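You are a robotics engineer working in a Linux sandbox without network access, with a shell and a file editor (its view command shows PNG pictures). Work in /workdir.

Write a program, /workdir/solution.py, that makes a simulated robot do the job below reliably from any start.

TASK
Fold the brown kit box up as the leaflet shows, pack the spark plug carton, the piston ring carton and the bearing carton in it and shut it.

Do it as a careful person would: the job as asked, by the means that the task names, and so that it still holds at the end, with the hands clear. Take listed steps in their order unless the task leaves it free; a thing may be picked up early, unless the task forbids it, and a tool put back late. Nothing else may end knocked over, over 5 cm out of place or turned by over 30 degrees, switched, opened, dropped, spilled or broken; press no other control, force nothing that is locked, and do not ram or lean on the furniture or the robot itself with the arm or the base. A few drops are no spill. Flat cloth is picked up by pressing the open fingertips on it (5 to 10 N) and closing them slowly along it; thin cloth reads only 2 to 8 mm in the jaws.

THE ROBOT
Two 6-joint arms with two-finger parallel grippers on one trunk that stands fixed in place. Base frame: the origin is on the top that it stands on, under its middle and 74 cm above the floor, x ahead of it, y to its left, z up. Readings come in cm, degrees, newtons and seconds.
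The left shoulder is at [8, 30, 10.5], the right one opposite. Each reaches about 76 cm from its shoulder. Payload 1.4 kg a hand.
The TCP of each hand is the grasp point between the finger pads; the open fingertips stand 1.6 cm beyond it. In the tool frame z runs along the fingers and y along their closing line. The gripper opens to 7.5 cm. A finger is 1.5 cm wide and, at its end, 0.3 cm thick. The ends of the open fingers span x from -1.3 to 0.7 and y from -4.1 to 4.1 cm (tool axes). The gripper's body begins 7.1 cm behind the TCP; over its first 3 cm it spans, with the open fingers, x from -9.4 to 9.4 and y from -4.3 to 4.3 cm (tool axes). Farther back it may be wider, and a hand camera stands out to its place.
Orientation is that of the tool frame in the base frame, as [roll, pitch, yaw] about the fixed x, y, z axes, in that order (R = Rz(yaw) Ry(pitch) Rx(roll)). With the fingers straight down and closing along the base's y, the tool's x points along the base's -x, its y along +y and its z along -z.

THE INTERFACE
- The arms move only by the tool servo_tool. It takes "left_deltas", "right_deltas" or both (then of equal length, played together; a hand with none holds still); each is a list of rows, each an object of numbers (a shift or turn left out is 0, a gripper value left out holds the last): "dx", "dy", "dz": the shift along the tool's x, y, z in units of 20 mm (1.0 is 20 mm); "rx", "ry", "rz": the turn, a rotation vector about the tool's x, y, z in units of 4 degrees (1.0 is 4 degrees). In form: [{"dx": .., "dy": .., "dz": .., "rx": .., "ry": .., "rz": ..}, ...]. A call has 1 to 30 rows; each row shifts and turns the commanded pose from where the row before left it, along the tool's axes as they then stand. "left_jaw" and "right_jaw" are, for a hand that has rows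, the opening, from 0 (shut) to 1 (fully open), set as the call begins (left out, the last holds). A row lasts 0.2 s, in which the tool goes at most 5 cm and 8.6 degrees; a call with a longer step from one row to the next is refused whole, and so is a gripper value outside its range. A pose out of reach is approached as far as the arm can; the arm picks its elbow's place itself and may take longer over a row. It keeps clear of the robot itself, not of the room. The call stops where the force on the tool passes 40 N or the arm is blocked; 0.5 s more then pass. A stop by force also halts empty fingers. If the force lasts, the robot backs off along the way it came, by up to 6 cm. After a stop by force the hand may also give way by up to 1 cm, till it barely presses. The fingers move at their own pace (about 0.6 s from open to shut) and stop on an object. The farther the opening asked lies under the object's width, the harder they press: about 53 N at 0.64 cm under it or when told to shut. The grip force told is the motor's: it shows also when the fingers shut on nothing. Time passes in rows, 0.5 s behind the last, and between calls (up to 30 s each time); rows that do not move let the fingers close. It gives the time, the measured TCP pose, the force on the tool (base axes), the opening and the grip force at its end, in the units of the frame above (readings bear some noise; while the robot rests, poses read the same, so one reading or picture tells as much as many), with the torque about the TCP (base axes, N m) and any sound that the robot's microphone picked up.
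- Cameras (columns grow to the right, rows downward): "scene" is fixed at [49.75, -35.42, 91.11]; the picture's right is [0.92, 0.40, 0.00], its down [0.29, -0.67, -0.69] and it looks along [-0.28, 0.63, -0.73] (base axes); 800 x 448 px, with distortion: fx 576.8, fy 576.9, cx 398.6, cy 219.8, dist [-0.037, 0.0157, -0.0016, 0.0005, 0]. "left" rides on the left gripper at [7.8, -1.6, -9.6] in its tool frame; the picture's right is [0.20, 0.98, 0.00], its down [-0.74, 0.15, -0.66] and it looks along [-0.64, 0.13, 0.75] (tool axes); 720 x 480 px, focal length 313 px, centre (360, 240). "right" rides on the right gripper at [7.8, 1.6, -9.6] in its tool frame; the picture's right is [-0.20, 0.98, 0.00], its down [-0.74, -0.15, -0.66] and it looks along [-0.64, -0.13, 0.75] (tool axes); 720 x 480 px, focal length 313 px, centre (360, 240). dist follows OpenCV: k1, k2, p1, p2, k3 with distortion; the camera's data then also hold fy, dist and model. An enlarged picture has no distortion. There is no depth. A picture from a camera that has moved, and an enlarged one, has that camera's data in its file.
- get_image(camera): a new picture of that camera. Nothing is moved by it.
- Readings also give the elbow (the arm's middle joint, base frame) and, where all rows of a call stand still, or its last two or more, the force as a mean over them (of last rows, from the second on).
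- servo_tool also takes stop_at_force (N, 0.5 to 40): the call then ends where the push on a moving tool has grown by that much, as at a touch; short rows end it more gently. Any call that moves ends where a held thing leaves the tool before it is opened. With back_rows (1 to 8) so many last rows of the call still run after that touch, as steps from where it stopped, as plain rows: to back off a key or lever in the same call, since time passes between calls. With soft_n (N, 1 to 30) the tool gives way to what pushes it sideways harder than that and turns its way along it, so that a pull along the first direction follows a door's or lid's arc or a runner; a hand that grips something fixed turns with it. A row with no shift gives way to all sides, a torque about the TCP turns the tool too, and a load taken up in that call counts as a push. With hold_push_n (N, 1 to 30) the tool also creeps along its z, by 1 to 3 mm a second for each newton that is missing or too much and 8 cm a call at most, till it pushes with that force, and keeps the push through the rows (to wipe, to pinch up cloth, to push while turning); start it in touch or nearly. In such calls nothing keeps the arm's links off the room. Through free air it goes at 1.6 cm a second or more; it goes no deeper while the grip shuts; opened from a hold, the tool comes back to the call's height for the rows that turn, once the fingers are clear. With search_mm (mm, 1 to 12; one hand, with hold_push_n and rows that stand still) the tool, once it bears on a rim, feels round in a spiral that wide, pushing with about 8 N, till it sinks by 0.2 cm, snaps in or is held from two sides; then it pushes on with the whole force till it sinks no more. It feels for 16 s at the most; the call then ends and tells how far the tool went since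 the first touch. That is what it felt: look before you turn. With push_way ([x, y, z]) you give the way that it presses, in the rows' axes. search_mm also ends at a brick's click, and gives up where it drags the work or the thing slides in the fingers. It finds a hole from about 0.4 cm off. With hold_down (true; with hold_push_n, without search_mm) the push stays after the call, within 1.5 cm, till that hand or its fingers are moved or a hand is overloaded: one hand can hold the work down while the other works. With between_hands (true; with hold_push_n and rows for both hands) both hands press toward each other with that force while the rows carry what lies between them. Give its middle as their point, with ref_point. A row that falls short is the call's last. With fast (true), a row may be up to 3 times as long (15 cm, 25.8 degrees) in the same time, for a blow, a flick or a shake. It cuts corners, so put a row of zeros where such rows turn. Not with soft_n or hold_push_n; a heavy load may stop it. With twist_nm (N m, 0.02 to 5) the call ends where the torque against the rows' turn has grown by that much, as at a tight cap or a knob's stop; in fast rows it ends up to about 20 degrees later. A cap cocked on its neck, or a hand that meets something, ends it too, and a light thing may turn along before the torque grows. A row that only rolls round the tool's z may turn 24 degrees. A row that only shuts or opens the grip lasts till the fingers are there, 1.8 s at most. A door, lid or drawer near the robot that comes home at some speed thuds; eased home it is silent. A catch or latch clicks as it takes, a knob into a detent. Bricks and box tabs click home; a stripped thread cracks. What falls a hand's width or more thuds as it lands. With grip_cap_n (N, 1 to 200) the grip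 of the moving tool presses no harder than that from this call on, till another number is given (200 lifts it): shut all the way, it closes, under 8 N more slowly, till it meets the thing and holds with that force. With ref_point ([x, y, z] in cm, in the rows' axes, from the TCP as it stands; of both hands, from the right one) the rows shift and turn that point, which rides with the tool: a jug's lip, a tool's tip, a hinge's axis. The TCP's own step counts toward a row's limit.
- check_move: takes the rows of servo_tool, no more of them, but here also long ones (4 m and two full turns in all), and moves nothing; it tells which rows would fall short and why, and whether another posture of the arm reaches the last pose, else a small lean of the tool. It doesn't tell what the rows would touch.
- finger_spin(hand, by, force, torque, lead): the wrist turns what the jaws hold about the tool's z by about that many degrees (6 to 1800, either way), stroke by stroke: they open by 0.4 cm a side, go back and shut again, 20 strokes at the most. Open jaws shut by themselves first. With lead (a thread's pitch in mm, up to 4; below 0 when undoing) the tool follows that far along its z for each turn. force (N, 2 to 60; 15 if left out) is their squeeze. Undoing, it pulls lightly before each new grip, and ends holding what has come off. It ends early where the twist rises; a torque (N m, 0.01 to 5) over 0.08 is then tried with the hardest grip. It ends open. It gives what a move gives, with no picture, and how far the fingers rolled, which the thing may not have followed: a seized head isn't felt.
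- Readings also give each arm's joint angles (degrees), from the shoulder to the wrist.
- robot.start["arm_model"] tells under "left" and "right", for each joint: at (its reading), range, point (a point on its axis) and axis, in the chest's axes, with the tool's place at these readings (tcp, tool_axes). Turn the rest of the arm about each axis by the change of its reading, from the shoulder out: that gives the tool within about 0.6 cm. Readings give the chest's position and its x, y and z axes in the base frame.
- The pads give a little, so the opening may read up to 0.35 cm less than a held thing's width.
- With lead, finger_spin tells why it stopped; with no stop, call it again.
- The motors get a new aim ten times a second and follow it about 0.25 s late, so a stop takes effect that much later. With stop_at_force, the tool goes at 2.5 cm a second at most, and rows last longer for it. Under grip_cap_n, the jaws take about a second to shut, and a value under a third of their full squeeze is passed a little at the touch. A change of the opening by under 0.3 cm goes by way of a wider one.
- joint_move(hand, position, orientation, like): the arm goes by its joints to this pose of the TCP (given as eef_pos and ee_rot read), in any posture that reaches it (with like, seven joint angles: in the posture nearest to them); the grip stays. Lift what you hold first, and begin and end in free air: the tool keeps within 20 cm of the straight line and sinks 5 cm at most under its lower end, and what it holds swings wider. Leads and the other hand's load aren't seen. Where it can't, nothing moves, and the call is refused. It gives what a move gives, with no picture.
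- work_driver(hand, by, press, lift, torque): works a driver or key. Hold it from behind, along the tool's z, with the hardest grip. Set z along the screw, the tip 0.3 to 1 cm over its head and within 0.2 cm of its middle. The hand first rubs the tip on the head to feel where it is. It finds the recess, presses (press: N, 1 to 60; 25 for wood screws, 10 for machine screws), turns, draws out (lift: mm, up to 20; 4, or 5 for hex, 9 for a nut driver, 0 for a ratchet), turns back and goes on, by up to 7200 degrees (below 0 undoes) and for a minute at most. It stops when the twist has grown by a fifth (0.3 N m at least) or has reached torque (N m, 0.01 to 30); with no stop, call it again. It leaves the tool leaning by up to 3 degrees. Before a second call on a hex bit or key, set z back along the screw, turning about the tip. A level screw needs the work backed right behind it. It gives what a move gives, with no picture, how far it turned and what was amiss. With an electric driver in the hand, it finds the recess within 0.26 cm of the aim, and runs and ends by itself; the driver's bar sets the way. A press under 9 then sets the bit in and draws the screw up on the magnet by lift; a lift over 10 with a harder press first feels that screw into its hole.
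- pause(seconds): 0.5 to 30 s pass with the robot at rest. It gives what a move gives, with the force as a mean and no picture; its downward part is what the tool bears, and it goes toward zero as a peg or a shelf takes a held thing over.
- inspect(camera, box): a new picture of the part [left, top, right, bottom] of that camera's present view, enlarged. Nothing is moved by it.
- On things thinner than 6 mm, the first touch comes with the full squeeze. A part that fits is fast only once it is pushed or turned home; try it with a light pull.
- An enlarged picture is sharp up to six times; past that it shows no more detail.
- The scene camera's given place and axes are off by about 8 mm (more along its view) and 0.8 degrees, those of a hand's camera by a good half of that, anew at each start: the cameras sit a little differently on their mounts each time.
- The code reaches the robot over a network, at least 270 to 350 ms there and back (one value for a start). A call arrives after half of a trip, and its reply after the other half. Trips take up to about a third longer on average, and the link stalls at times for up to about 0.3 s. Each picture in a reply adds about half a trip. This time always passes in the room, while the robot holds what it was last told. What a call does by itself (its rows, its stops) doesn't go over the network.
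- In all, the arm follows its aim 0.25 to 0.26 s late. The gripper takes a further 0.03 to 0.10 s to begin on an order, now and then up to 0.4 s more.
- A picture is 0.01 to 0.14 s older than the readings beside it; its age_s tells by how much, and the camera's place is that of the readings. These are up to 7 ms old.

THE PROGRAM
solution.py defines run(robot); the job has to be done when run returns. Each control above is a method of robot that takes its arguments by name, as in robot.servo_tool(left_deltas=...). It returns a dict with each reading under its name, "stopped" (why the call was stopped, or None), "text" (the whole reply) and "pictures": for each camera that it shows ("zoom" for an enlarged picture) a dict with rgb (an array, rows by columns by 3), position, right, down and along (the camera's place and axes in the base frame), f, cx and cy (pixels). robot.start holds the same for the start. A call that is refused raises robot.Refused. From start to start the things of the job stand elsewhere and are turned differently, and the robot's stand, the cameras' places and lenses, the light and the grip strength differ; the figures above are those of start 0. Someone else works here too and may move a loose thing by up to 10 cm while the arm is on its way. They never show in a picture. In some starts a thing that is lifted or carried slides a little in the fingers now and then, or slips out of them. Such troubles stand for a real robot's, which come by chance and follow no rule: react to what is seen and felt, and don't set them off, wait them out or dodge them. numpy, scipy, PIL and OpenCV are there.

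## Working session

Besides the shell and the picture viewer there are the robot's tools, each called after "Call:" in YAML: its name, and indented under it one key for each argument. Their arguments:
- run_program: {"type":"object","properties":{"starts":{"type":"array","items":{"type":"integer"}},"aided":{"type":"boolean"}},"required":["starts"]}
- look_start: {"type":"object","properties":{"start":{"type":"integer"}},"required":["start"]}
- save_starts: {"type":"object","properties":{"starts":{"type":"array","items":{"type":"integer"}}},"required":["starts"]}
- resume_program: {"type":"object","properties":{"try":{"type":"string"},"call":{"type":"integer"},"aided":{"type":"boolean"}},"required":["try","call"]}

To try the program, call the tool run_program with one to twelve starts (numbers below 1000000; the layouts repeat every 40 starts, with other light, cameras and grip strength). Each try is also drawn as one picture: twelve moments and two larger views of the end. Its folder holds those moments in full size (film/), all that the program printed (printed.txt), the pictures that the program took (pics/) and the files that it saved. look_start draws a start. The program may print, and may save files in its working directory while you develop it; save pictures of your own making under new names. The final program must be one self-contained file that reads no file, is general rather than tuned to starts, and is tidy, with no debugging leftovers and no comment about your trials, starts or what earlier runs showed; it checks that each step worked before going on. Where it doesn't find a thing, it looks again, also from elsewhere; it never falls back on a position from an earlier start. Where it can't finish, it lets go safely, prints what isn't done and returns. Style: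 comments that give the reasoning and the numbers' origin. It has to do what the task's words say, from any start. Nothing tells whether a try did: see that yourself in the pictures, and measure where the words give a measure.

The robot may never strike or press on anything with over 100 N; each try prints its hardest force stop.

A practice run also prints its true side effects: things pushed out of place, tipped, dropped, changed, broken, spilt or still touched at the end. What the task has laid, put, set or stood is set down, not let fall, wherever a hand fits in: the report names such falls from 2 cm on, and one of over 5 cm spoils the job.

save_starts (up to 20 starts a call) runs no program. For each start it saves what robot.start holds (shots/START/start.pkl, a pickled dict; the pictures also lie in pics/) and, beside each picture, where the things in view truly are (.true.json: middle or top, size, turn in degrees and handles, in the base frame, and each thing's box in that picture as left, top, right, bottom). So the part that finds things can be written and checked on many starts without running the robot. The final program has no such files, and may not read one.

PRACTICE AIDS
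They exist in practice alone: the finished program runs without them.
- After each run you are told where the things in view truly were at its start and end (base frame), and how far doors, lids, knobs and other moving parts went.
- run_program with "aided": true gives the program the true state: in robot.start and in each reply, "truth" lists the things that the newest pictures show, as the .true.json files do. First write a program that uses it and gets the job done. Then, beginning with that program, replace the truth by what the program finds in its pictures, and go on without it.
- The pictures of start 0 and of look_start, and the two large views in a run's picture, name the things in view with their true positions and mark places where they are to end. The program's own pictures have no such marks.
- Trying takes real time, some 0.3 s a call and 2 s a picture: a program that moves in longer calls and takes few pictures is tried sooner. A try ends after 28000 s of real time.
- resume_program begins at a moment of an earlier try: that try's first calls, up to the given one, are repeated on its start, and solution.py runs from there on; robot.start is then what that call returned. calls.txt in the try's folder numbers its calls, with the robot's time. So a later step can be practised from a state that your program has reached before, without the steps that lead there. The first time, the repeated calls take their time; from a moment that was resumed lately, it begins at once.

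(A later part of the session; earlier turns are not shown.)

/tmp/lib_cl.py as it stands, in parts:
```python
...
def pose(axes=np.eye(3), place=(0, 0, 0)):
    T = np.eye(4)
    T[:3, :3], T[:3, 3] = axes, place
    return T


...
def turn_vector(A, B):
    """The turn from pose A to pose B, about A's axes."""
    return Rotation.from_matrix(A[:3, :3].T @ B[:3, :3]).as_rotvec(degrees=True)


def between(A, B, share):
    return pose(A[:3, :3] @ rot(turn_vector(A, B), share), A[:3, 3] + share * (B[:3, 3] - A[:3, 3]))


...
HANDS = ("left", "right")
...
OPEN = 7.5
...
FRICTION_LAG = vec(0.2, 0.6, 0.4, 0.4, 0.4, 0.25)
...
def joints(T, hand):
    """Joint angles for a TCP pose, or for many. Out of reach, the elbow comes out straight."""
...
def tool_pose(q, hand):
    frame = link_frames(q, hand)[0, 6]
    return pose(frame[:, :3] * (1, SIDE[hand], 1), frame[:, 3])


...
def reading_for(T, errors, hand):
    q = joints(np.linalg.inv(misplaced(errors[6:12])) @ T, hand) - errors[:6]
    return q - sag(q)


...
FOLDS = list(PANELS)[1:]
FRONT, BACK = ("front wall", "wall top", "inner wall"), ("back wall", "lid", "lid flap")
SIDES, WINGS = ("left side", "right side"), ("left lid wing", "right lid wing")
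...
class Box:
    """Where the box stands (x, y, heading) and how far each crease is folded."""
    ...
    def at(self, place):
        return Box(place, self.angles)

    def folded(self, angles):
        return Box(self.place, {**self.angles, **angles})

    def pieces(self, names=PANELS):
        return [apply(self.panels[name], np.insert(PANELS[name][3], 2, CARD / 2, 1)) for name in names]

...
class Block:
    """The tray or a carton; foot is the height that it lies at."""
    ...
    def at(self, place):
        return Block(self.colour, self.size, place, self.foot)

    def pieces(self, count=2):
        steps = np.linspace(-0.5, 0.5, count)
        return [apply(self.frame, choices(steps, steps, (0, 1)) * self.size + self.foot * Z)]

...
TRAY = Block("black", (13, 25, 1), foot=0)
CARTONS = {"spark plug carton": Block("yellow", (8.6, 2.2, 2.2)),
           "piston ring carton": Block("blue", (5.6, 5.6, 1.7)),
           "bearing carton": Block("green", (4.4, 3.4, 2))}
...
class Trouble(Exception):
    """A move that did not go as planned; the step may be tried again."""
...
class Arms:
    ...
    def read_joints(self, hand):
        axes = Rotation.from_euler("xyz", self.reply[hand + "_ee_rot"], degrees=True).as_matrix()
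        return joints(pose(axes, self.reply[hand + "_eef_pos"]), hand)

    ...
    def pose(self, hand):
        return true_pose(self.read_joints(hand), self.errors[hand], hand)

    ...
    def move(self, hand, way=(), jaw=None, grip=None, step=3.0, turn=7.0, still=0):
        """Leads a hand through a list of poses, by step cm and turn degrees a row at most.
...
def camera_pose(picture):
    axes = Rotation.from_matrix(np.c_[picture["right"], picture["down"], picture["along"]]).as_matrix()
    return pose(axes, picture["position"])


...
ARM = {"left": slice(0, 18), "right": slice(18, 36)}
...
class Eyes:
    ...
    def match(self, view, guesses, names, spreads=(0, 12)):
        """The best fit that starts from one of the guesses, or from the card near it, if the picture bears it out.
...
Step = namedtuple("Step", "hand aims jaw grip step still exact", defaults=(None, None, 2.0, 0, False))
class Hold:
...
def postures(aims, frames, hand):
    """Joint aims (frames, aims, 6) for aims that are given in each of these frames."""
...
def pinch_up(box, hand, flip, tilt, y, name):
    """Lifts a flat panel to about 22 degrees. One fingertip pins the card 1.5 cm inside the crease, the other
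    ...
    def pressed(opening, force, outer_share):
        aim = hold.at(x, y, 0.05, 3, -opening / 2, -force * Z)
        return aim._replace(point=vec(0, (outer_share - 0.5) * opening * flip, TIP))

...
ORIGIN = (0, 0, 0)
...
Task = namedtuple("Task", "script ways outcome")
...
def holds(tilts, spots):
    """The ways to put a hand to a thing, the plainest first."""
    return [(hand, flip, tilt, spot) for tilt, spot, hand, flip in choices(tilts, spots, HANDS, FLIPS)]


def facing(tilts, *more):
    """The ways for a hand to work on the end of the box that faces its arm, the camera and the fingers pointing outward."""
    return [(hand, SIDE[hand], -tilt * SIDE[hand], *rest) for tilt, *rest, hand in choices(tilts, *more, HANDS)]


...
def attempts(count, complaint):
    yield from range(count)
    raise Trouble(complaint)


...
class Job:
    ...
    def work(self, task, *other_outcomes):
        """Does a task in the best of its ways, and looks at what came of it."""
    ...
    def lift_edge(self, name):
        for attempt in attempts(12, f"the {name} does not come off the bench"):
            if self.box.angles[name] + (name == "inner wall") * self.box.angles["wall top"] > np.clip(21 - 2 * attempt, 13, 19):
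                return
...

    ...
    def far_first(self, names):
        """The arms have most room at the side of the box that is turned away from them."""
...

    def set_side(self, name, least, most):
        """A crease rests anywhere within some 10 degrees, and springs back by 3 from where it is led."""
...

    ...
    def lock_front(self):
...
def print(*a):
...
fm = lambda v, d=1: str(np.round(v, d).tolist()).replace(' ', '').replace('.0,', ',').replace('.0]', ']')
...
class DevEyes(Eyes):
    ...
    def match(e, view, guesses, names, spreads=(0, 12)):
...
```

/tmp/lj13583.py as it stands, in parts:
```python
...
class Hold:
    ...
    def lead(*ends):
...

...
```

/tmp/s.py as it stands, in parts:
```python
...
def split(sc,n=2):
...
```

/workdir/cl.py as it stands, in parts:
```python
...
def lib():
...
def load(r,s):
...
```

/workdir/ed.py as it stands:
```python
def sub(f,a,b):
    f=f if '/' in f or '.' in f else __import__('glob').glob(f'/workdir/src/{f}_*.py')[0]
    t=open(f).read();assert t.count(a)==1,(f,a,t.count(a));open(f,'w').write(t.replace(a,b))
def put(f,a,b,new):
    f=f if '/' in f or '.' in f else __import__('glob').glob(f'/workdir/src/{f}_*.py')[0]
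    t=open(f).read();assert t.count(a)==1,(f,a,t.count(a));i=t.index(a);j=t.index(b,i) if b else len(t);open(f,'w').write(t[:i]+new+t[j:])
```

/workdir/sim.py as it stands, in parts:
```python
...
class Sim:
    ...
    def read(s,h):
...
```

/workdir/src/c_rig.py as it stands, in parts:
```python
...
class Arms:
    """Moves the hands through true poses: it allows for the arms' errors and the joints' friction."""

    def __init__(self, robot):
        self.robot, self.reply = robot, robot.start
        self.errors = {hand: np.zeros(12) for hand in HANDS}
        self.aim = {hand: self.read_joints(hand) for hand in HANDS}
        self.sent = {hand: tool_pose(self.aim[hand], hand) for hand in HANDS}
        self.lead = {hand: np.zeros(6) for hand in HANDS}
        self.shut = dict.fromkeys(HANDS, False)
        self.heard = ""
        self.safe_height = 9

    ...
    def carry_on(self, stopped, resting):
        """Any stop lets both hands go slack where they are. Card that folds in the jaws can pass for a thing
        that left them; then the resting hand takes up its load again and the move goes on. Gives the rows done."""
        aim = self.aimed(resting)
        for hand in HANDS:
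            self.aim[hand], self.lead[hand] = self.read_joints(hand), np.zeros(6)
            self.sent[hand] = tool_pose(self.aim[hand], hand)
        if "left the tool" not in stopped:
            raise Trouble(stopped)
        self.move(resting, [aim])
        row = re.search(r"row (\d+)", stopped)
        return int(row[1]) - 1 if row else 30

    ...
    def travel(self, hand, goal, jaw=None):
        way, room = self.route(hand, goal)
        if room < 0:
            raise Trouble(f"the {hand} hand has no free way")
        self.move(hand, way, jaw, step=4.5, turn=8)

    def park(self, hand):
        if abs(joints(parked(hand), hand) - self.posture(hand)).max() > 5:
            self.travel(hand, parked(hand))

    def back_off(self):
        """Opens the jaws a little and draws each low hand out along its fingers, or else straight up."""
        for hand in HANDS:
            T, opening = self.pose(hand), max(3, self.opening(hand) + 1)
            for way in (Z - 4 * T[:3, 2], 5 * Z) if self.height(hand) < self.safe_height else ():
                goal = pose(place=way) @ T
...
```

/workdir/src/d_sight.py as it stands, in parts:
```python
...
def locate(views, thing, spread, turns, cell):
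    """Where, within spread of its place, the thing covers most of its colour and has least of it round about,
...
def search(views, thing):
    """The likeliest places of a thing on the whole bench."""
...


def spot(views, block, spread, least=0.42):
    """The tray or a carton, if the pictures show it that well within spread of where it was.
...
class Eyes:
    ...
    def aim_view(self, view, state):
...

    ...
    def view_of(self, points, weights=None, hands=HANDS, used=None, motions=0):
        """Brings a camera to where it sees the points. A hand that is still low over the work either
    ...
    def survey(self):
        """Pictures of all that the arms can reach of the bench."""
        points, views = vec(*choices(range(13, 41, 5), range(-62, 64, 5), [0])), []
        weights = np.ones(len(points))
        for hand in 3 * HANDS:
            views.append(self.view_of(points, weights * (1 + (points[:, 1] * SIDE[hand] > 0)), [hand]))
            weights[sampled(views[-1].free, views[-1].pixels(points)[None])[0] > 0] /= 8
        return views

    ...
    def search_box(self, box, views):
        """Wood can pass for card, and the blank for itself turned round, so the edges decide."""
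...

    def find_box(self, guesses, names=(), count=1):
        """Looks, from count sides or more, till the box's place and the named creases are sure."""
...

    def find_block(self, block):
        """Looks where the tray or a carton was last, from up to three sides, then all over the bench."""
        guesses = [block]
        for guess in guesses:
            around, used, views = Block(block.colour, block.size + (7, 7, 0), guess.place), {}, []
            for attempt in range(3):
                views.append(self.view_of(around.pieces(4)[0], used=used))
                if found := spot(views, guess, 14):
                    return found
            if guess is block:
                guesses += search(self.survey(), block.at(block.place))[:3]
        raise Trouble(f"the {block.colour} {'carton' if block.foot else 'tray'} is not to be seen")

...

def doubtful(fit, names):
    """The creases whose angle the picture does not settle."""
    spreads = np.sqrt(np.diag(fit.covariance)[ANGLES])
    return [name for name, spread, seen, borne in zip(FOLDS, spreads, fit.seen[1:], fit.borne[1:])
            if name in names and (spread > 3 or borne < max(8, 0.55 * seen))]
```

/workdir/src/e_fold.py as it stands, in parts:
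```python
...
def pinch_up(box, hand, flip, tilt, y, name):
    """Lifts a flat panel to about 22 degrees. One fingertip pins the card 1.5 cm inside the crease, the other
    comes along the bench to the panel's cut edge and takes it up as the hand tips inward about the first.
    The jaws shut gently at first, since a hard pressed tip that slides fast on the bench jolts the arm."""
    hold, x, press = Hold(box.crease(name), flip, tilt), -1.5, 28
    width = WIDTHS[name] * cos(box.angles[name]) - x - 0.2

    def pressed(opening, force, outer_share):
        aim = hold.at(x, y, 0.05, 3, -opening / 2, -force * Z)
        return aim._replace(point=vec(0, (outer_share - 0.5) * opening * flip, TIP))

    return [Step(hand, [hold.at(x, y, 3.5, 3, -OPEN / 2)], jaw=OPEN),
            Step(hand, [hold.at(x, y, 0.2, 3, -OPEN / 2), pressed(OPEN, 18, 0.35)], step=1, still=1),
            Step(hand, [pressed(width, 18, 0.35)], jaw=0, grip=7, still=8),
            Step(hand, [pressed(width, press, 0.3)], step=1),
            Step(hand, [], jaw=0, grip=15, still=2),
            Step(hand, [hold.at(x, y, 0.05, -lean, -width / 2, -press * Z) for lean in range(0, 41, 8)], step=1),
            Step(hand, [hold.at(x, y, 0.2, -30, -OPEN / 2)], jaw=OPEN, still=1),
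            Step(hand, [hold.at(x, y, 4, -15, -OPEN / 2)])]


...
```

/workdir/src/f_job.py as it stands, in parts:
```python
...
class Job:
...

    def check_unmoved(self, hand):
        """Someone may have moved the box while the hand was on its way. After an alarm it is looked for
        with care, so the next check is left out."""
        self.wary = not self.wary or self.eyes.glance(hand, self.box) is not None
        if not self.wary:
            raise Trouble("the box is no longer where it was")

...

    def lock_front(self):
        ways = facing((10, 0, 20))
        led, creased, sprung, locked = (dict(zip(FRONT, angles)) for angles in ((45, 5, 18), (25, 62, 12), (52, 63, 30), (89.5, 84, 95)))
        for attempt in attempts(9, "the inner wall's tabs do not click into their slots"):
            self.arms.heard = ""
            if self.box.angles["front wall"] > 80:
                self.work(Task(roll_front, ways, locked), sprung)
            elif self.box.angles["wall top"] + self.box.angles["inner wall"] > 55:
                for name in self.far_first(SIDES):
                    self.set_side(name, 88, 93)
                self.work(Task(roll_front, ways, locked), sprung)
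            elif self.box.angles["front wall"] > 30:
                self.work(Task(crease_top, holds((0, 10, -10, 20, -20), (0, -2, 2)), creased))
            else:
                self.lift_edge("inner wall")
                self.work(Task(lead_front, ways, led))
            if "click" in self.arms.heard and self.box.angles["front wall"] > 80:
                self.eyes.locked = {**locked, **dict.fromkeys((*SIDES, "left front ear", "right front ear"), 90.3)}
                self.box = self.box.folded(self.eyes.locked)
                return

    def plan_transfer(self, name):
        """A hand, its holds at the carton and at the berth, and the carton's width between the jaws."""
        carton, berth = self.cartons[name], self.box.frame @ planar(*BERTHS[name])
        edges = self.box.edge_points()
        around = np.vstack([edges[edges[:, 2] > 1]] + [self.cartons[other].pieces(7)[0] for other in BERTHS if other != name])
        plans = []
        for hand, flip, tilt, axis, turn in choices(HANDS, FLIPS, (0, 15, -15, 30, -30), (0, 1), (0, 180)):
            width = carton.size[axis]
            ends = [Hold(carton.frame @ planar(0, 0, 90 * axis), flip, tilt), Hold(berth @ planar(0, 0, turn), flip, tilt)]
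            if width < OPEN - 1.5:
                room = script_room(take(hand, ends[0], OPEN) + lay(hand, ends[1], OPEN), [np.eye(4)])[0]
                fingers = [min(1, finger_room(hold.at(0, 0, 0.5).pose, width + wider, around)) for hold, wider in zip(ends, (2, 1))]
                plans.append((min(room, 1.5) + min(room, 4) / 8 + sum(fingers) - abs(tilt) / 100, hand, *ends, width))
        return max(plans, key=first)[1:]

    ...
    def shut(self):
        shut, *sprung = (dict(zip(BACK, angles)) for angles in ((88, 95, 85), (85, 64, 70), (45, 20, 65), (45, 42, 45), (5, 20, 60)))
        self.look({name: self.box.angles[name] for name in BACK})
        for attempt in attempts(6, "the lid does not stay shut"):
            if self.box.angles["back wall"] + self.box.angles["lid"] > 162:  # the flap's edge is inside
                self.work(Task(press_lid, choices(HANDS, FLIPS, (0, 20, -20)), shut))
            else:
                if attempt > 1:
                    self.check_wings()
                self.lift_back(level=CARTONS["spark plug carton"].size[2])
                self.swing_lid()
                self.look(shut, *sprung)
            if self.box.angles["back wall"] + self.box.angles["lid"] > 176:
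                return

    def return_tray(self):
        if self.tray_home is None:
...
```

```bash
cd /workdir; python3 cl.py 58:61:471:480 58:50:442:451 58:48:426:434 | grep -v '^ *[0-9]* r'| cut -c1-170; ./ol 58:61:440:506; ./ol 58:50:410:486; python3 pu.py 58 lf | cut -c1-170 | grep -- '->[23][0-9]$'
```

```text
58:61:471:480
  471 l [[2.28,24.03,9.13],[2.14,31.47,9.29]] z [0,0.02,-1] o 7.45 F [1,-1,0] T [-0.03,-0.03,-0.03] g 0 q [3,-13,120,71,92,19]
  473 l [[2.33,24.15,3.37],[2.2,31.6,3.52]] z [-0.01,0.02,-1] o 7.45 F [1,-0,2] T [0.03,0.01,0.03] g 0 q [2,-10,131,57,92,18]
  474 l [[2.45,24.5,0.2],[2.36,31.95,0.33]] z [-0.01,0.02,-1] o 7.45 F [0,2,21] T [-0.77,0.11,0.06] g 0 q [1,-7,136,49,92,17]
  475 l [[2.47,24.54,0.21],[2.4,29.65,0.22]] z [-0.02,0,-1] o 5.11 F [-1,1,20] T [-0.54,0.05,-0.04] g 8 q [3,-6,135,49,91,19]
  476 l [[2.18,24.74,-0.16],[2.11,29.85,-0.1]] z [-0.03,0.01,-1] o 5.11 F [-1,-1,28] T [-0.76,0.15,-0.01] g 8 q [3,-6,136,49,91,19]
  477 l [[2.16,24.73,-0.14],[2.09,29.8,-0.09]] z [-0.02,0.01,-1] o 5.07 F [1,-1,29] T [-0.76,0.15,-0.01] g 14 q [3,-6,136,48,91,19]
  478 l [2.84,24.71,0.15] z [-0.02,0.62,-0.78] o 0.0 F [-1,-3,22] T [0.09,0.13,0.06] g 0 q [28,22,115,70,116,54]
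  479 l [[2.38,25.04,0.65],[2.37,31.09,5.05]] z [-0.02,0.59,-0.81] o 7.49 F [0,-2,-0] T [0.06,-0.01,-0.04] g 0 q [23,12,120,71,117,45]
  480 l [[2.6,24.16,4.07],[2.48,31.23,6.54]] z [-0.01,0.33,-0.94] o 7.49 F [3,-2,0] T [0.05,-0.06,0.06] g 0 q [15,-1,121,68,107,33]
58:50:442:451
  442 l [[-0.38,23.79,12.71],[-0.54,31.25,12.83]] z [0,0.02,-1] o 7.46 F [1,-1,1] T [-0.03,0,0.05] g 0 q [11,-11,110,78,91,16]
  444 l [[-0.23,24.2,3.35],[-0.4,31.66,3.49]] z [0,0.02,-1] o 7.46 F [1,-0,1] T [-0.01,-0.01,0.02] g 0 q [10,-8,129,56,92,16]
  445 l [[-0.33,24.36,0.25],[-0.46,31.82,0.29]] z [-0,0,-1] o 7.46 F [-1,0,21] T [-0.77,0.14,0.03] g 0 q [10,-5,134,48,91,15]
  446 l [[-0.33,24.73,0.28],[-0.39,29.6,0.26]] z [-0,-0,-1] o 4.87 F [1,1,21] T [-0.53,0.17,0.02] g 16 q [12,-5,134,48,90,16]
  447 l [[-0.65,25.03,-0.08],[-0.71,29.72,-0.05]] z [-0.01,0.01,-1] o 4.69 F [1,-1,30] T [-0.69,0.2,0] g 6 q [12,-4,134,48,91,16]
  448 l [[-0.63,25.04,-0.06],[-0.7,29.73,-0.03]] z [-0.01,0.01,-1] o 4.69 F [1,-0,29] T [-0.71,0.2,0] g 16 q [12,-4,134,48,91,16]
  449 l [-0.05,24.98,0.17] z [-0.02,0.64,-0.77] o 0.0 F [-3,-1,20] T [0.14,0.14,0.03] g 31 q [37,23,114,70,118,52]
  450 l [[-0.46,25.13,0.67],[-0.5,31.21,5.04]] z [-0.01,0.58,-0.81] o 7.49 F [1,-1,1] T [0.02,-0.04,0.01] g 0 q [32,12,119,69,118,42]
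  451 l [[-0.23,24.04,4.07],[-0.38,31.14,6.46]] z [-0,0.32,-0.95] o 7.49 F [3,-2,-0] T [0.05,-0.01,-0.02] g 0 q [23,-1,121,66,107,30]
58:48:426:434
  426 l [[-0.34,23.55,9.13],[-0.44,31.02,9.21]] z [-0,0.01,-1] o 7.47 F [1,-0,1] T [0.02,0.01,-0.01] g 0 q [5,-5,114,71,91,10]
  428 l [[-0.31,23.7,3.66],[-0.42,31.17,3.74]] z [-0,0.01,-1] o 7.47 F [-2,-1,0] T [0.02,0.02,0.05] g 0 q [5,-3,124,58,91,10]
  429 l [[-0.47,24.03,0.25],[-0.54,31.5,0.27]] z [-0.01,0,-1] o 7.47 F [0,0,20] T [-0.72,0.07,0.07] g 0 q [4,-0,130,50,91,9]
  430 l [[-0.47,24.64,0.27],[-0.49,29.62,0.33]] z [-0.01,0.01,-1] o 4.98 F [-0,1,19] T [-0.53,0.08,0.03] g 0 q [6,0,130,50,91,10]
  431 l [[-0.75,24.96,-0.01],[-0.76,29.67,0.07]] z [-0.02,0.02,-1] o 4.71 F [0,1,29] T [-0.78,0.09,0.03] g 7 q [6,0,130,50,92,10]
  432 l [[-0.76,25.01,-0.03],[-0.77,29.69,0.05]] z [-0.02,0.02,-1] o 4.68 F [1,0,28] T [-0.69,0.06,0.03] g 16 q [6,0,130,50,92,10]
  433 l [-0.19,24.93,0.19] z [-0.02,0.64,-0.76] o 0.0 F [-2,0,18] T [0.14,0.07,0.06] g 0 q [31,25,112,70,121,46]
  434 l [[-0.61,24.7,0.66],[-0.58,30.76,5.03]] z [-0.01,0.59,-0.81] o 7.47 F [1,-1,-1] T [0.01,-0.01,0.03] g 0 q [26,15,117,69,120,35]
[58:61:440:506] 444 l85/395 [29.7,0.8,-342.7] d[-0.1,0.2,0.3] iw=12(26) ls=85(89); 444 > roll_front  R -1 10 3.7; !454 ['row 3 R: the held thing L the tool']; !459 ['heard: click, click']; 470 r91/338?? r77/399?? r72/327?? [29.4,1.8,-342.2] d[-0.1,0.2,0.9] fw=95(90) wt=88(82) iw=100(97) rfe=97(90); == 4 fold the lid's wings and flap call 470 clock 1215; 470 > pinch_up lf L 1 0 -3 2.3; 482 l96/131 [29.9,2.5,-341.4] d[0.1,0.3,0.7] lf=1(1); 482 > pinch_up lf L 1 10 0 2.1; 494 l95/132 [29.9,3.1,-341.1] d[0.1,0.4,-0.1] lf=4(4); 494 > pinch_up lf L 1 10 -3 2.0; 506 l95/131 [30,3.2,-340.9] d[0.2,0.4,0.1] lf=20(20); 506 > pinch_up rlw L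 1 10 0 2.9
[58:50:410:486] 413 r77/302 [26.4,-2.2,3.4] d[-0.2,0.4,0.3] rs=85(90); 413 > roll_front  R -1 10 3.7; !423 ['row 3 R: the held thing L the tool']; !424 ['row 7 R: the held thing L the tool']; !430 ['heard: click, click']; 441 l85/408??? l92/438?? l76/333?? [27.1,-1.8,5.5] d[0.2,0.1,0.4] fw=86(90) wt=40(83) iw=-2(96) lfe=95(90) rfe=96(90) WRONG; == 4 fold the lid's wings and flap call 441 clock 1149; 441 > pinch_up lf L 1 0 0 2.9; 453 l100/123 [27.1,-1.2,5.8] d[-0.1,0.3,0.7] lf=2(1); 453 > pinch_up lf L 1 0 -3 3.3; !461 ['row 14 L: force 40 N']; 464 l95/208 [27.1,-1.4,6.3] d[-0.1,0.2,0.2] lf=4(3); 464 > pinch_up lf L 1 10 3 2.2; !470 ['row 2 L: force 43 N']; 473 l91/276 [27.3,-1.8,6.8] d[0.1,0,0.7] lf=5(3); 473 > pinch_up lf L 1 -10 -3 2.3; 485 l90/270 [27.2,-2.1,7.3] d[0.2,0.1,1.2] lf=25(25); 485 > pinch_up rlw L 1 0 0 4.3
41 421 lf right -1 0 -3  | -1.4 1.6 dz-0.23 g0 a17 | -1.5 -0.2 dz-0.22 g10 a17 | -1.4 -0.1 dz-0.19 g10 a17 | -0.3 -1.8 dz2.57 g17 a64 ->31
43 439 lf right -1 0 -3  | -1.1 1.9 dz-0.24 g0 a19 | -1.0 -0.2 dz-0.17 g16 a20 | -0.6 -0.1 dz-0.12 g17 a20 | -0.3 -1.9 dz2.54 g16 a66 ->32
45 433 lf left 1 0 0  | -1.6 1.3 dz-0.25 g0 a0 | -1.8 0.0 dz-0.21 g7 a0 | -1.6 0.1 dz-0.19 g17 a0 | -0.9 -2.0 dz3.02 g6 a51 ->24
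48 451 lf left 1 -10 -3  | -1.0 2.0 dz-0.07 g0 a13 | -0.7 -0.3 dz-0.02 g11 a14 | -0.6 -0.1 dz0.00 g11 a14 | -0.5 -2.0 dz2.74 g15 a59 ->26
50 473 lf left 1 -10 -3  | -1.3 1.6 dz-0.22 g0 a3 | -1.5 0.3 dz-0.16 g7 a3 | -1.4 0.3 dz-0.13 g17 a3 | -0.9 -2.0 dz3.04 g8 a56 ->25
53 404 lf left 1 -10 3  | -0.8 2.1 dz-0.12 g0 a0 | -0.9 0.6 dz-0.13 g5 a0 | -0.8 0.1 dz-0.11 g11 a0 | -0.9 -2.0 dz2.99 g7 a50 ->21
57 409 lf right -1 0 3  | -0.9 2.1 dz-0.11 g0 a1 | -0.9 0.2 dz-0.17 g6 a1 | -0.8 0.3 dz-0.14 g14 a1 | -0.1 -1.5 dz2.82 g4 a48 ->21
58 429 lf right -1 0 0  | -1.4 1.6 dz-0.23 g0 a0 | -1.6 0.5 dz-0.20 g5 a0 | -1.4 0.4 dz-0.17 g9 a0 | -1.1 -2.1 dz3.06 g8 a52 ->24
60 567 lf right -1 0 -3  | -1.8 1.2 dz-0.24 g0 a18 | -2.0 -0.1 dz-0.23 g4 a18 | -1.9 -0.5 dz-0.20 g14 a19 | -0.6 -2.2 dz2.54 g13 a66 ->35
61 494 lf left 1 10 -3  | -0.2 2.8 dz0.11 g0 a4 | -0.4 0.3 dz-0.03 g7 a4 | -0.3 0.3 dz-0.02 g14 a4 | 0.0 -1.5 dz2.84 g15 a49 ->20
```

```bash
cd /workdir; cat > /tmp/a1.py <<'E'
import sys;sys.path.insert(0,'/workdir')
from cl import *
globals().update({k:v for k,v in lib().items() if not k.startswith('__') and k!='print'})
for st,n,way in ((61,470,('left',1,0,-3)),(50,441,('left',1,0,0)),(48,425,('left',1,0,0)),(52,438,('right',-1,0,0)),(57,395,('right',-1,0,0)),(45,433,('left',1,0,0)),(58,429,('right',-1,0,0))):
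    d,L=load(58,st);K=L['kept'][n];b=Box(*K['box']);h=way[0]
    steps=pinch_up(b.at(ORIGIN),*way,name='lid flap');q=postures(steps[0].aims,[b.frame],h)[0,0];T=tool_pose(q,h)
    aim=reading_for(T,K['state'][ARM[h]],h)
    i=next(i for i in range(n+1,n+12) if L['log'][i]['name']=='get_image')
    R=L['log'][i+1]['read'];qr=joints(pose(Rotation.from_euler('xyz',R[h+'_ee_rot'],degrees=True).as_matrix(),R[h+'_eef_pos']),h)
    tr=lambda nm:next(e['truth'][nm]['now'] for e in L['log'][i::-1] if nm in e['truth'])
    print(st,'est',fm([b.angles[k] for k in BACK]),'true',[tr(k) for k in BACK],'aim-read',fm(aim-qr),'aim',fm(aim))
    print('   hist',[(k,fm([v['box'][1][x] for x in BACK[:2]])) for k,v in L['kept'].items() if k<=n][::3])
E
python3 /tmp/a1.py
```

```text
61 est [-0.1,0.4,-0.6] true [0.0, -0.1, 0.2] aim-read [-1.7,0.3,-0.5,-1.4,-3.4,-2.7] aim [0.2,-9.7,130.2,56,88.2,15.5]
   hist [(43, '[0.2,0.1]'), (90, '[0.1,-0]'), (127, '[-0.1,-0.1]'), (161, '[0,0.1]'), (195, '[0.1,0.2]'), (225, '[0.1,0.1]'), (262, '[0.2,0.3]'), (302, '[0.1,0.2]'), (339, '[0,0.2]'), (393, '[-0.2,0.1]'), (433, '[-0.3,0.2]')]
50 est [-0.2,0.3,-0.8] true [0.0, -0.0, 0.2] aim-read [-1.4,0.2,-0.2,-0.9,-3.9,-2.7] aim [9,-7.5,128.7,55.2,87.7,13.2]
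   hist [(43, '[-0.1,-0]'), (89, '[-0,-0]'), (125, '[-0.2,-0]'), (160, '[-0.1,0]'), (194, '[0,0.1]'), (233, '[0.1,0.1]'), (270, '[0,0.2]'), (309, '[0.2,0.3]'), (351, '[0.1,0.3]'), (403, '[0.1,0.4]')]
48 est [0.1,0.5,-0.8] true [0.0, -0.0, 0.1] aim-read [-1.7,0.2,0,-1,-2.9,-2.5] aim [3.3,-2.8,124.4,57.1,88.5,7.5]
   hist [(46, '[0.1,0.1]'), (97, '[-0.1,0]'), (132, '[-0.1,0.1]'), (164, '[-0.1,0.1]'), (202, '[-0,0.2]'), (235, '[-0,0.2]'), (272, '[-0,0.3]'), (313, '[-0,0.3]'), (360, '[0,0.4]'), (399, '[0,0.5]')]
52 est [-0.2,0.5,-0.3] true [0.0, -0.1, 0.1] aim-read [-1.7,0.8,-0.8,-0.9,-3.5,-2.9] aim [3.8,-2.3,124.2,54.6,85.4,12.6]
   hist [(46, '[-0.1,0]'), (97, '[-0.2,0.3]'), (134, '[-0.2,0.3]'), (171, '[-0.1,0.4]'), (206, '[0,0.4]'), (244, '[0.1,0.5]'), (281, '[-0,0.4]'), (324, '[-0,0.4]'), (372, '[-0.2,0.4]'), (412, '[-0.1,0.5]')]
57 est [0.2,0.4,-0.6] true [0.0, -0.1, 0.3] aim-read [-0.9,-0,-0.2,-0.8,-2.2,-1.8] aim [2.3,-3,125.4,57.9,87.7,10.7]
   hist [(42, '[0.2,0.1]'), (88, '[0,-0]'), (128, '[-0.1,-0.1]'), (162, '[-0.2,0]'), (196, '[-0,0.1]'), (241, '[0.1,0.2]'), (276, '[0,0.3]'), (331, '[-0.2,0.1]'), (369, '[0.1,0.3]')]
45 est [-0.1,0.4,-0.8] true [0.1, -0.1, 0.2] aim-read [-0.2,-0,-0.3,0.3,0.5,-0.5] aim [9.4,-0,122.4,58.8,88.6,14.4]
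   hist [(46, '[-0.1,0]'), (90, '[0,0]'), (124, '[0,0]'), (159, '[-0.1,0]'), (194, '[-0,0.1]'), (231, '[0.2,0.4]'), (267, '[-0.1,0.1]'), (309, '[0.1,0.3]'), (360, '[0.1,0.3]'), (398, '[-0,0.4]')]
58 est [-0.5,0.5,-0.2] true [0.1, -0.1, 0.2] aim-read [-0.5,-0.3,-1.7,2.8,-0.4,-0.5] aim [3.7,0.9,121.8,57,86,12.3]
   hist [(45, '[-0.1,0.1]'), (94, '[-0.1,0.2]'), (134, '[-0.2,0.2]'), (171, '[-0.3,0.2]'), (200, '[-0.2,0.2]'), (232, '[0,0.5]'), (269, '[-0.2,0.3]'), (307, '[-0.5,0.2]'), (347, '[-0.4,0.4]'), (395, '[-0.4,0.6]')]
```

```bash
cd /workdir; python3 cl.py 58:61:445:463 | cut -c1-170; sed -n '452,458p' runs/058_start61/calls.txt | cut -c1-400; grep -n ' 454 ' runs/058_start61/out.txt
```

```text
58:61:445:463
  445 l [-1.54,4.01,10.88] z [0.01,-0.8,-0.6] o 0.43 F [1,-2,1] T [0.11,0.02,0.06] g 0 q [30,-17,140,9,57,58]
  445 r [[-7.61,-36.66,14.88],[-6.25,-34.03,14.89]] z [0.15,-0.08,-0.99] o 2.96 F [0,1,0] T [-0.01,-0.01,0.03] g 0 q [-11,4,91,78,91,-0]
  447 l [-1.66,4.12,7.6] z [0.01,-0.8,-0.6] o 0.43 F [1,0,1] T [-0.01,0.06,-0.03] g 0 q [30,-13,145,1,57,58]
  448 l [-2.04,4.47,-0.44] z [-0.01,-0.78,-0.62] o 0.27 F [-1,2,24] T [-0.12,0.15,-0.07] g 0 q [30,3,154,-23,57,58]
  449 r [[0.39,-16.04,9.73],[0.39,-9.01,12.3]] z [0.17,0.34,-0.93] o 7.49 F [1,0,1] T [-0.03,0.01,-0.01] g 0 q [22,12,93,65,72,9]
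  450 r [[0.43,-17.99,5.03],[0.53,-13.8,11.24]] z [0.17,0.82,-0.55] o 7.49 F [-1,1,-0] T [-0.05,-0,-0.01] g 0 q [2,23,102,62,35,-12]
  451 r [[0.74,-10.38,1.07],[0.74,-6.24,7.32]] z [0.17,0.82,-0.54] o 7.49 F [2,-2,0] T [0.1,0.05,0.04] g 0 q [14,21,116,31,35,10]
  452 r [[0.27,-6.93,3.84],[0.35,-2.88,10.14]] z [0.16,0.83,-0.54] o 7.49 F [2,-9,2] T [-0.24,0.06,0.07] g 0 q [20,17,115,30,36,19]
  453 r [[0.25,-6.92,3.85],[0.24,-2.67,7.34]] z [0.16,0.63,-0.76] o 5.5 F [-2,-4,-1] T [-0.01,-0.06,0.01] g 4 q [26,15,110,38,55,19]
  454 l [-1.9,3.65,1.06] z [-0.02,-0.82,-0.57] o 0.43 F [-0,1,1] T [-0.08,0.01,0.01] g 0 q [29,3,154,-26,54,59]
  454 r [[0.36,-7.39,3.87],[0.37,-4.09,5.28]] z [0.16,0.39,-0.91] o 3.59 F [-1,-1,2] T [0.02,-0.01,0.01] g 4 q [32,16,104,46,72,20]
  455 l [-2.52,5.02,-0.46] z [-0.02,-0.77,-0.63] o 0.23 F [-1,1,27] T [-0.1,0.02,0.06] g 0 q [30,2,155,-21,56,58]
  455 r [[0.39,-7.06,3.96],[0.4,-3.92,5.34]] z [0.16,0.4,-0.9] o 3.43 F [1,0,2] T [-0.04,0.04,-0.03] g 1 q [32,16,104,46,71,20]
  456 r [[0.34,-5.92,4.12],[0.36,-2.76,5.55]] z [0.15,0.41,-0.9] o 3.47 F [-5,-12,5] T [-0.13,0.02,0.04] g 5 q [33,17,103,46,71,21]
  457 r [[0.44,-5.89,1.38],[0.44,-2.43,1.58]] z [0.16,0.06,-0.99] o 3.47 F [-1,-8,9] T [-0.23,-0.01,-0.04] g 5 q [43,24,96,52,92,26]
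  458 r [0.54,-5.57,1.5] z [0.17,0.05,-0.98] o 0.9 F [4,-1,1] T [-0.75,0.72,0.15] g 44 q [41,23,97,52,93,24]
  459 r [0.44,-5.61,0.2] z [0.17,0.03,-0.99] o 0.94 F [0,-4,22] T [-0.05,-0.03,-0.01] g 9 q [42,24,99,49,93,24]
  460 r [0.56,-5.55,0.37] z [0.17,0.04,-0.98] o 0.94 F [-1,-4,-2] T [-0.09,0.08,0.05] g 10 q [42,24,99,49,93,24]
  461 r [[0.41,-7.68,1.49],[0.39,-4.64,1.55]] z [0.17,0.02,-0.99] o 3.04 F [-0,-0,-1] T [0.01,-0.01,0] g 0 q [41,23,97,52,94,24]
  462 r [[0.45,-7.97,8.52],[0.44,-4.93,8.58]] z [0.17,0.02,-0.99] o 3.04 F [-1,-0,-2] T [0.03,-0.03,0.01] g 0 q [41,21,85,68,94,24]
  463 l [-1.68,4.77,6.74] z [0,-0.76,-0.64] o 0.43 F [1,1,-1] T [-0.04,-0.04,-0.03] g 0 q [29,-12,145,4,58,58]
452 1164.3 s servo_tool
453 1165.9 s servo_tool
454 1167.5 s servo_tool
455 1170.0 s servo_tool
456 1171.0 s servo_tool
457 1173.7 s servo_tool
458 1176.4 s servo_tool
90:  ! 454 ['stopped in row 3 (right hand): the held thing left the tool; the commanded pose is now the measured one']
```

```bash
cd /workdir; cat > ms.py <<'E'
from cl import *
import re
globals().update({k:v for k,v in lib().items() if not k.startswith('__') and k!='print'})
N={''.join(w[0] for w in n.split()):n for n in FOLDS}
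for st in sys.argv[2:]:
    d,L=load(sys.argv[1],st);log=L["log"];o={h:[] for h in HANDS}
    for l in open(d+'/out.txt'):
        if m:=re.match(r' *! (\d+) .*stopped in row \d+ \((\w+) hand\): (.{9})',l):
            for h in HANDS: o[h].append(f'STOP{m[1]}{m[2][0]}{m[3][4]}')
        if m:=re.match(r'(\d+) > (pinch_up|crease_over|set_wall) (\w+) (\w+) (\S+) (\S+) (\S+)',l):
            n,h=int(m[1]),m[4];K=L['kept'][max(k for k in L['kept'] if k<=n)] if min(L['kept'])<=n else None
            if not K or n not in L['kept']: continue
            b=Box(*K['box']);kw=dict(name=N[m[3]],**dict(pinch_up={},crease_over=dict(top=112),set_wall=dict(angle=90))[m[2]])
            steps=globals()[m[2]](b.at(ORIGIN),h,*map(float,m.groups()[4:]),**kw);T=tool_pose(postures(steps[0].aims,[b.frame],h)[0,0],h)
            aim=reading_for(T,K['state'][ARM[h]],h);i=next(i for i in range(n+1,n+12) if log[i]['name']=='get_image')
            R=log[i+1]['read'];qr=joints(pose(Rotation.from_euler('xyz',R[h+'_ee_rot'],degrees=True).as_matrix(),R[h+'_eef_pos']),h)
            A,B=tool_pose(aim,h),tool_pose(qr,h);o[h].append('%d%s%s'%(n,fm((B-A)[:3,3]),fm(A[:3,:3]@turn_vector(A,B),0)))
    for h in HANDS: print(st,h,*o[h])
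E
python3 ms.py 58 43 48 52 57 61
```

```text
43 left 83[-0.1,-0.2,-0.1][-0,0,0] 95[-0,0,0.1][-0,0,0] 118[-0,-0.1,-0.2][-0,0,0] 155[0,0,0][0,-0,0] 168[0.2,-0.1,0.3][0,-0,-0] STOP176lf 392[0.1,-0.2,-0.2][1,-3,-0] 561[0.1,-0.1,-0.4][0,-2,-0]
43 right 130[0,0.2,-0.1][0,-0,-0] 143[0.1,0.1,-0][-0,-0,0] STOP176lf 189[-0.2,-0.2,-0.1][-0,1,-0] 215[-0.2,-0.1,-0.1][-0,0,-0] 228[0,0,0.1][-0,-0,-0] 382[0,0.2,-0.4][-1,0,0] 427[-0.3,0.2,-0.1][-0,0,-0] 439[-0.3,-0,-0.1][-0,0,0] 451[0.1,0,-0.1][0,-0,0] 473[-0.2,-0,-0.2][-0,-0,-0] 488[-0.1,0.1,-0][-0,0,-0] 511[-0.2,0.2,0.1][0,-0,-0] 535[-0.1,-0,0.1][0,0,-0] 573[-0.3,0,-0.1][-0,-0,-0]
48 left 120[-0.2,0.1,-0.1][-0,0,-0] 142[-0.1,-0.2,-0][-0,-0,-0] 212[-0.2,-0.2,-0][-0,0,-0] 225[-0,-0,0.1][0,-0,0] 313[-0.1,0.2,0.2][0,-0,0] 378[-0.2,0.2,0.2][0,0,-0] 388[-0.2,0,-0.1][-0,-0,0] STOP409rh 425[-0.4,0.1,0.1][3,1,1] 439[-0.5,0.2,0.1][3,1,1] 451[-0.3,0.2,0][3,1,1] 463[-0.4,0.2,-0.5][3,0,1] 480[-0.4,0.2,-0.5][3,1,1] 502[-0.2,-0,-0.6][3,1,1] 528[-0.1,0.1,-0.7][3,0,1] 540[-0.1,0,-1][3,1,1] STOP548lf 553[0,-0.6,-0.4][-1,-0,-0] 576[0.1,-0.5,-0.7][-1,0,0] STOP584lf 598[0.1,-0,-0][-0,-0,0] 635[-0,0,-0.1][-0,0,-0] 653[0.2,0,0.2][-0,-0,-0]
48 right 84[0,0,0][0,0,0] 97[0,0.1,0.2][0,-0,-0] 164[-0.1,0,0][0,-0,0] 188[0.1,0,-0.1][0,-0,-0] 272[0.1,0.3,0.2][0,-0,0] STOP409rh STOP548lf STOP584lf 623[-0,0.2,0.1][0,0,-0]
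52 left STOP80rf 146[-0.1,0.1,-0][-0,0,0] 158[-0,0.1,-0.4][0,0,0] 171[0.2,0,-0.1][0,-0,0] 206[0,-0.2,-0][-0,0,0] 401[-0,-0.2,-0.2][-0,-0,-0] STOP422lh STOP581rf 621[0,-0,-0][-0,-0,0]
52 right STOP80rf 85[0.3,0.1,-0.6][-0,-1,0] 97[0.3,0.1,-0.5][-0,-2,0] 109[0.4,0.1,-0.5][-0,-1,0] 134[0.5,0.1,-0.2][-0,-2,0] 183[0.2,0,-0.8][-0,-2,-0] 231[0.3,0.1,-0.8][-0,-1,0] 271[0.3,0,-0.8][-0,-1,0] 391[0.2,0.2,-0.7][-0,-1,0] STOP422lh 438[-0.7,-0.2,-0.1][-3,1,-1] 450[-0.6,-0.4,-0.2][-4,1,-2] 462[-0.7,-0.4,-0.6][-4,1,-1] 474[-0.4,-0.5,-0.6][-3,1,-1] 496[-0.4,-0.4,-1.1][-4,1,-1] 512[-0.2,-0.3,-1.1][-4,1,-1] 535[0,-0.2,-1.3][-4,0,-1] 550[-0.2,0,-1.3][-4,1,-1] 573[-0.2,-0.2,-1.4][-3,1,-1] STOP581rf 595[0.2,-0.1,-0.2][-0,-0,0] 633[0.2,-0,-0.1][-0,-0,-0]
57 left STOP73lf 76[0.2,-0.3,-0.3][-0,-1,0] 88[0.1,-0.2,-0.4][-0,-0,0] 103[0.2,-0.1,-0.2][-0,-1,-0] 172[0.2,-0.2,-0.6][-0,-1,0] 196[0.1,0.1,-0.7][-0,-1,0] 241[0.1,0,-0.5][-0,-1,0] STOP379lh STOP620rf 649[0.1,0,0][-0,-0,0]
57 right STOP73lf 115[0.1,0.1,0.1][0,-0,-0] 138[0.1,0.1,0][0,-0,-0] 150[0.1,0.1,0][0,-0,-0] 212[0,0.3,0.3][1,-0,0] 359[0,0.1,0.2][0,0,-0] STOP379lh 395[-0.4,-0.2,-0][-2,1,-1] 409[-0.4,-0.2,-0][-3,1,-1] 421[-0.5,-0.1,-0.4][-3,1,-1] 443[-0.4,-0.2,-0.6][-3,1,-1] 458[-0.3,-0.2,-0.7][-3,1,-1] 481[-0.3,-0.2,-0.8][-3,0,-0] 496[-0.3,-0.2,-0.9][-3,1,-1] 510[-0.3,-0.3,-0.9][-3,1,-1] 524[-0.3,-0.3,-0.8][-3,1,-0] 538[-0.3,-0.3,-0.9][-3,1,-0] 552[-0.3,-0.4,-0.8][-3,0,-0] 566[-0.3,-0.4,-0.9][-3,0,-0] 591[-0.5,-0.4,-0.8][-3,1,-0] 613[-0.5,-0.4,-0.7][-3,1,-0] STOP620rf 623[0.1,0,-0][-0,-0,0] 661[-0,0,0][-0,-0,-0]
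61 left STOP75lf 78[0.2,-0.1,-0.5][0,-1,-0] 90[0.3,-0,-0.3][0,-1,0] 105[0.2,-0,-0.4][0,-1,0] 127[0.3,-0.1,-0.2][0,-1,0] 149[0,-0.1,-0.3][1,-1,-0] 171[0.1,-0.1,-0.3][0,-1,-0] 183[-0,-0,-0.8][-0,-0,-0] 236[0,-0.4,-0.6][0,-1,0] 262[0.1,-0,0.1][0,-1,-0] 423[0.1,-0.2,-0.1][-0,-1,-0] 433[0.1,-0.5,-0.3][-0,-1,-0] STOP454rh 470[-0.8,0.3,-0.1][3,2,1] 482[-0.9,0.4,0.2][3,2,2] 494[-0.6,0.3,0.1][3,2,2] 506[-0.9,0.4,-0.6][3,2,1] 518[-0.8,0.5,-0.4][4,2,1] 530[-0.7,0.3,-0.4][3,2,1] 552[-0.6,0.5,-1][4,2,1] 578[-0.4,0.4,-1.1][3,2,1] 590[-0.3,-0,-1.2][3,2,1] 605[-0.4,0.1,-1.1][4,2,1] 614[-0,-0.1,-1.8][0,-0,0] 623[-0.2,0.3,-1.7][1,0,0] 643[-0.2,-0,-1.5][1,0,-0] STOP650lf 655[0.1,-1,-0.6][-2,0,-0] 678[0,-0.6,-0.7][-2,0,-0] 716[0.1,-0.7,-1.2][-2,0,-0]
61 right STOP75lf 302[0.3,0.2,0.1][0,-0,0] STOP454rh STOP650lf 704[0,0,0.1][0,-0,-0] 745[0.2,-0,0.2][-0,-0,0]
```

```bash
cd /workdir; cat > /tmp/a2.py <<'E'
import sys;sys.path.insert(0,'/workdir')
from cl import *
globals().update({k:v for k,v in lib().items() if not k.startswith('__') and k!='print'})
for st in (43,48,60):
    d,L=load(58,st);o=[]
    for p,e in zip(L['log'],L['log'][1:]):
        if e['name']=='get_image' and p['name']=='servo_tool':
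            h=list(e['pics'])[0]
            if h=='scene': continue
            R=p['read'];A=pose(Rotation.from_euler('xyz',R[h+'_ee_rot'],degrees=True).as_matrix(),R[h+'_eef_pos']);B=camera_pose(e['pics'][h])@np.linalg.inv(L['lenses'][h]['mount'])
            o.append((np.linalg.norm((B-A)[:3,3]),np.linalg.norm(turn_vector(A,B))))
    print(st,len(o),np.percentile(o,(50,90,100),axis=0).round(2).tolist())
E
python3 /tmp/a2.py; grep -n "stopped in" runs/05[0-8]*/out.txt | sed -E 's/.*hand\): ([a-z ]+).*/\1/' | sort | uniq -c
```

```text
43 139 [[0.1, 0.1], [0.23, 0.16], [0.28, 0.44]]
48 159 [[0.08, 0.09], [0.18, 0.14], [0.31, 0.2]]
60 153 [[0.08, 0.14], [0.16, 0.23], [0.24, 0.43]]
      2 the arm was blocked
     13 the arm was blocked 
      2 the force on the tool changed by as much as was asked
    246 the force on the tool passed its limit at 
     21 the held thing left the tool
```

```bash
cd /workdir; cat > /tmp/e1.py <<'E'
import sys;sys.path.insert(0,'/workdir')
from ed import *
# ---- re-sync after stops
sub('c','''        self.shut = dict.fromkeys(HANDS, False)
''','''        self.gains = {hand: [] for hand in HANDS}
        self.shut = dict.fromkeys(HANDS, False)
''')
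sub('c','''        for hand in HANDS:
            self.aim[hand], self.lead[hand] = self.read_joints(hand), np.zeros(6)
''','''        for hand in HANDS:
            busy = abs(self.aim[hand] - self.read_joints(hand)).max() > 1.2 or hand != resting
            self.gains[hand] = [1 / count for count in range(1, 7)] if busy else []
            self.aim[hand], self.lead[hand] = self.read_joints(hand), np.zeros(6)
''')
sub('c','''        self.move(hand, way, jaw, step=4.5, turn=8)
''','''        self.move(hand, way, jaw, step=4.5, turn=8)
        if self.gains[hand]:
            self.recover_command(hand, self.gains[hand].pop(0))

    def recover_command(self, hand, gain):
        """Rows start from the robot's commanded pose. A stop sets that to where the hand is just then, which may be
        1.5 cm from where it is read afterwards. At rest in free air the reading shows it again, but for friction."""
        self.move(hand)
        lag = np.clip(self.lead[hand], -FRICTION_LAG, FRICTION_LAG)
        self.sent[hand] = between(self.sent[hand], tool_pose(self.read_joints(hand) + lag, hand), gain)
''')
sub('c','''    """Moves the hands through true poses: it allows for the arms' errors and the joints' friction."""
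''','''    """Moves the hands through true poses. For each arm it keeps the errors of its readings, the joint readings that it
    aims at, the lead that makes up for friction, and the pose that the rows sent so far add up to."""
''')
# ---- pinch
sub('e','''    The jaws shut gently at first, since a hard pressed tip that slides fast on the bench jolts the arm."""''',
'''    The hand presses hard only once the tips have slid, since a hard pressed tip that slides jolts the arm.
    They slide under a grip of three times their friction, and hold under one too light for the inner tip to slip."""''')
sub('e','''pressed(OPEN, 18, 0.35)], step=1, still=1),
            Step(hand, [pressed(width, 18, 0.35)], jaw=0, grip=7, still=8),''','''pressed(OPEN, 17, 0.35)], step=1, still=1),
            Step(hand, [pressed(width, 17, 0.35)], jaw=width - 0.35, grip=20, still=5),''')
# ---- finding
sub('d','range(13, 41, 5)','range(8, 41, 5)')
sub('d','for hand in 3 * HANDS:','for hand in 4 * HANDS:')
put('d','    def find_block(self, block):','def doubtful','''    def likely_places(self, block):
        yield block
        yield from search(self.survey(), block)[:3]

    def find_block(self, block):
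        """Looks where the tray or a carton was last, from up to three sides, then all over the bench."""
        for guess in self.likely_places(block):
            around, used, views = Block(block.colour, block.size + (7, 7, 0), guess.place), {}, []
            for attempt in range(3):
                views.append(self.view_of(around.pieces(4)[0], used=used))
                if found := spot(views, guess, 14):
                    return found
        raise Trouble(f"the {block.colour} {'carton' if block.foot else 'tray'} is not to be seen")

    def find_all(self):
        """The blank, the tray and the cartons. The blank comes first, since it shows how to read the other pictures.
        The blue carton looks least like anything else in the room; it leads to the tray, and that to the other cartons."""
        views = self.survey()
        box = self.find_box([self.search_box(Box((0, 0, 0)), views)], count=6)
        for view in views:
            self.aim_view(view, self.state)

        def find_near(block, other):
            return self.find_block(next(locate(views, block.at(other.place), 13, np.arange(-90, 90, 10), 0.5))[0])

        tray = find_near(TRAY, self.find_block(search(views, CARTONS["piston ring carton"])[0]))
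        views.append(self.view_of(tray.pieces(4)[0]))
        return box, tray, {name: find_near(carton, tray) for name, carton in CARTONS.items()}


''')
# ---- shut state
sub('f','''            if self.box.angles["back wall"] + self.box.angles["lid"] > 176:
                return
''','''            if self.box.angles["back wall"] + self.box.angles["lid"] > 176:
                self.fix_angles({**shut, **dict.fromkeys(WINGS, 92)})
                return
''')
sub('f','''    def check_unmoved(self, hand):''','''    def fix_angles(self, angles):
        """From now on these creases are held by the box itself, so their angles need not be seen."""
        self.eyes.locked.update(angles)
        self.box = self.box.folded(angles)

    def check_unmoved(self, hand):''')
put('f','    def lock_front(self):','    def plan_transfer','''    def lock_front(self):
        """Creases the front wall, then its top, and rolls both over the ears; what is seen decides which comes next.
        The sides must stand square by then, or the ears stick up under the wall top. Only a click shows that the tabs are in."""
        ways = facing((10, 0, 20))
        led, creased, sprung, locked = (dict(zip(FRONT, angles))
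                                        for angles in ((45, 5, 18), (25, 62, 12), (52, 63, 30), (89.5, 84, 95)))
        for attempt in attempts(9, "the inner wall's tabs do not click into their slots"):
            self.arms.heard = ""
            wall, top, inner = (self.box.angles[name] for name in FRONT)
            if wall > 80 or top + inner > 55:
                for name in self.far_first(SIDES) if wall <= 80 else ():
                    self.set_side(name, 88, 93)
                self.work(Task(roll_front, ways, locked), sprung)
            elif wall > 30:
                self.work(Task(crease_top, holds((0, 10, -10, 20, -20), (0, -2, 2)), creased))
            else:
                self.lift_edge("inner wall")
                self.work(Task(lead_front, ways, led))
            if "click" in self.arms.heard and self.box.angles["front wall"] > 80:
                self.fix_angles({**locked, **dict.fromkeys((*SIDES, "left front ear", "right front ear"), 90.3)})
                return

''')
E
python3 /tmp/e1.py; grep -n "block.at(block.place)\|def search" src/d_sight.py; python3 - <<'E'
import ast,glob
for f in sorted(glob.glob('/workdir/src/[a-g]_*.py')):
    t=ast.parse(open(f).read())
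    print(f[-12:],[f'{n.name}({n.end_lineno-n.lineno})' for n in ast.walk(t) if isinstance(n,(ast.FunctionDef,ast.ClassDef)) and not ast.get_docstring(n) and n.end_lineno-n.lineno>1])
E
awk 'length>130{print FILENAME": "FNR": "length}' src/[a-g]*.py
```

```text
178:def search(views, thing):
401:    def search_box(self, box, views):
src/a_arm.py ['pose(3)', 'tool_pose(2)', 'reading_for(2)']
src/b_box.py ['within(3)', '__init__(3)', '__init__(2)', 'pieces(2)']
src/c_rig.py ['__init__(9)', 'read_joints(2)', 'travel(6)', 'park(2)']
c/d_sight.py ['drawn(4)', 'camera_pose(2)', '__init__(3)', 'past_gripper(4)', '__init__(10)', '__init__(8)', 'aim_view(2)', 'picture(11)', 'believe(2)', 'likely_places(2)', 'tips(2)', 'best(2)', 'box_for(2)']
rc/e_fold.py ['grip_wall(4)', 'crease_over(8)', 'set_wall(5)', 'wipe_ear(17)', 'behind_lid(4)', 'lower_lid(2)', 'tuck_flap(3)', 'press_lid(4)', 'headings(2)', 'pressed(2)', 'at(4)', 'at(2)', 'at(2)']
src/f_job.py ['frames_of(3)', 'attempts(2)', 'Job(387)', '__init__(3)', 'box_way(3)', 'move_tray(15)', 'lift_edge(4)', 'raise_sides(4)', 'fold_ear(7)', 'fold_ears(2)', 'pack(9)', 'check_wings(6)', 'shut(14)', 'return_tray(11)', 'steps(8)']
src/g_run.py ['run(12)']
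src/dev.py: 15: 157
src/dev.py: 20: 165
src/dev.py: 21: 228
src/dev.py: 22: 158
src/dev.py: 34: 234
src/dev.py: 37: 227
src/dev.py: 44: 156
src/dev.py: 70: 174
src/dev.py: 73: 197
src/dev.py: 81: 223
src/dev.py: 89: 327
src/dev.py: 97: 327
src/dev.py: 101: 144
src/dev.py: 102: 164
src/dev.py: 104: 143
src/dev.py: 106: 211
src/dev.py: 107: 143
src/dev.py: 119: 178
src/dev.py: 123: 160
src/dev.py: 125: 176
src/f_job.py: 362: 132
src/f_job.py: 445: 133
```

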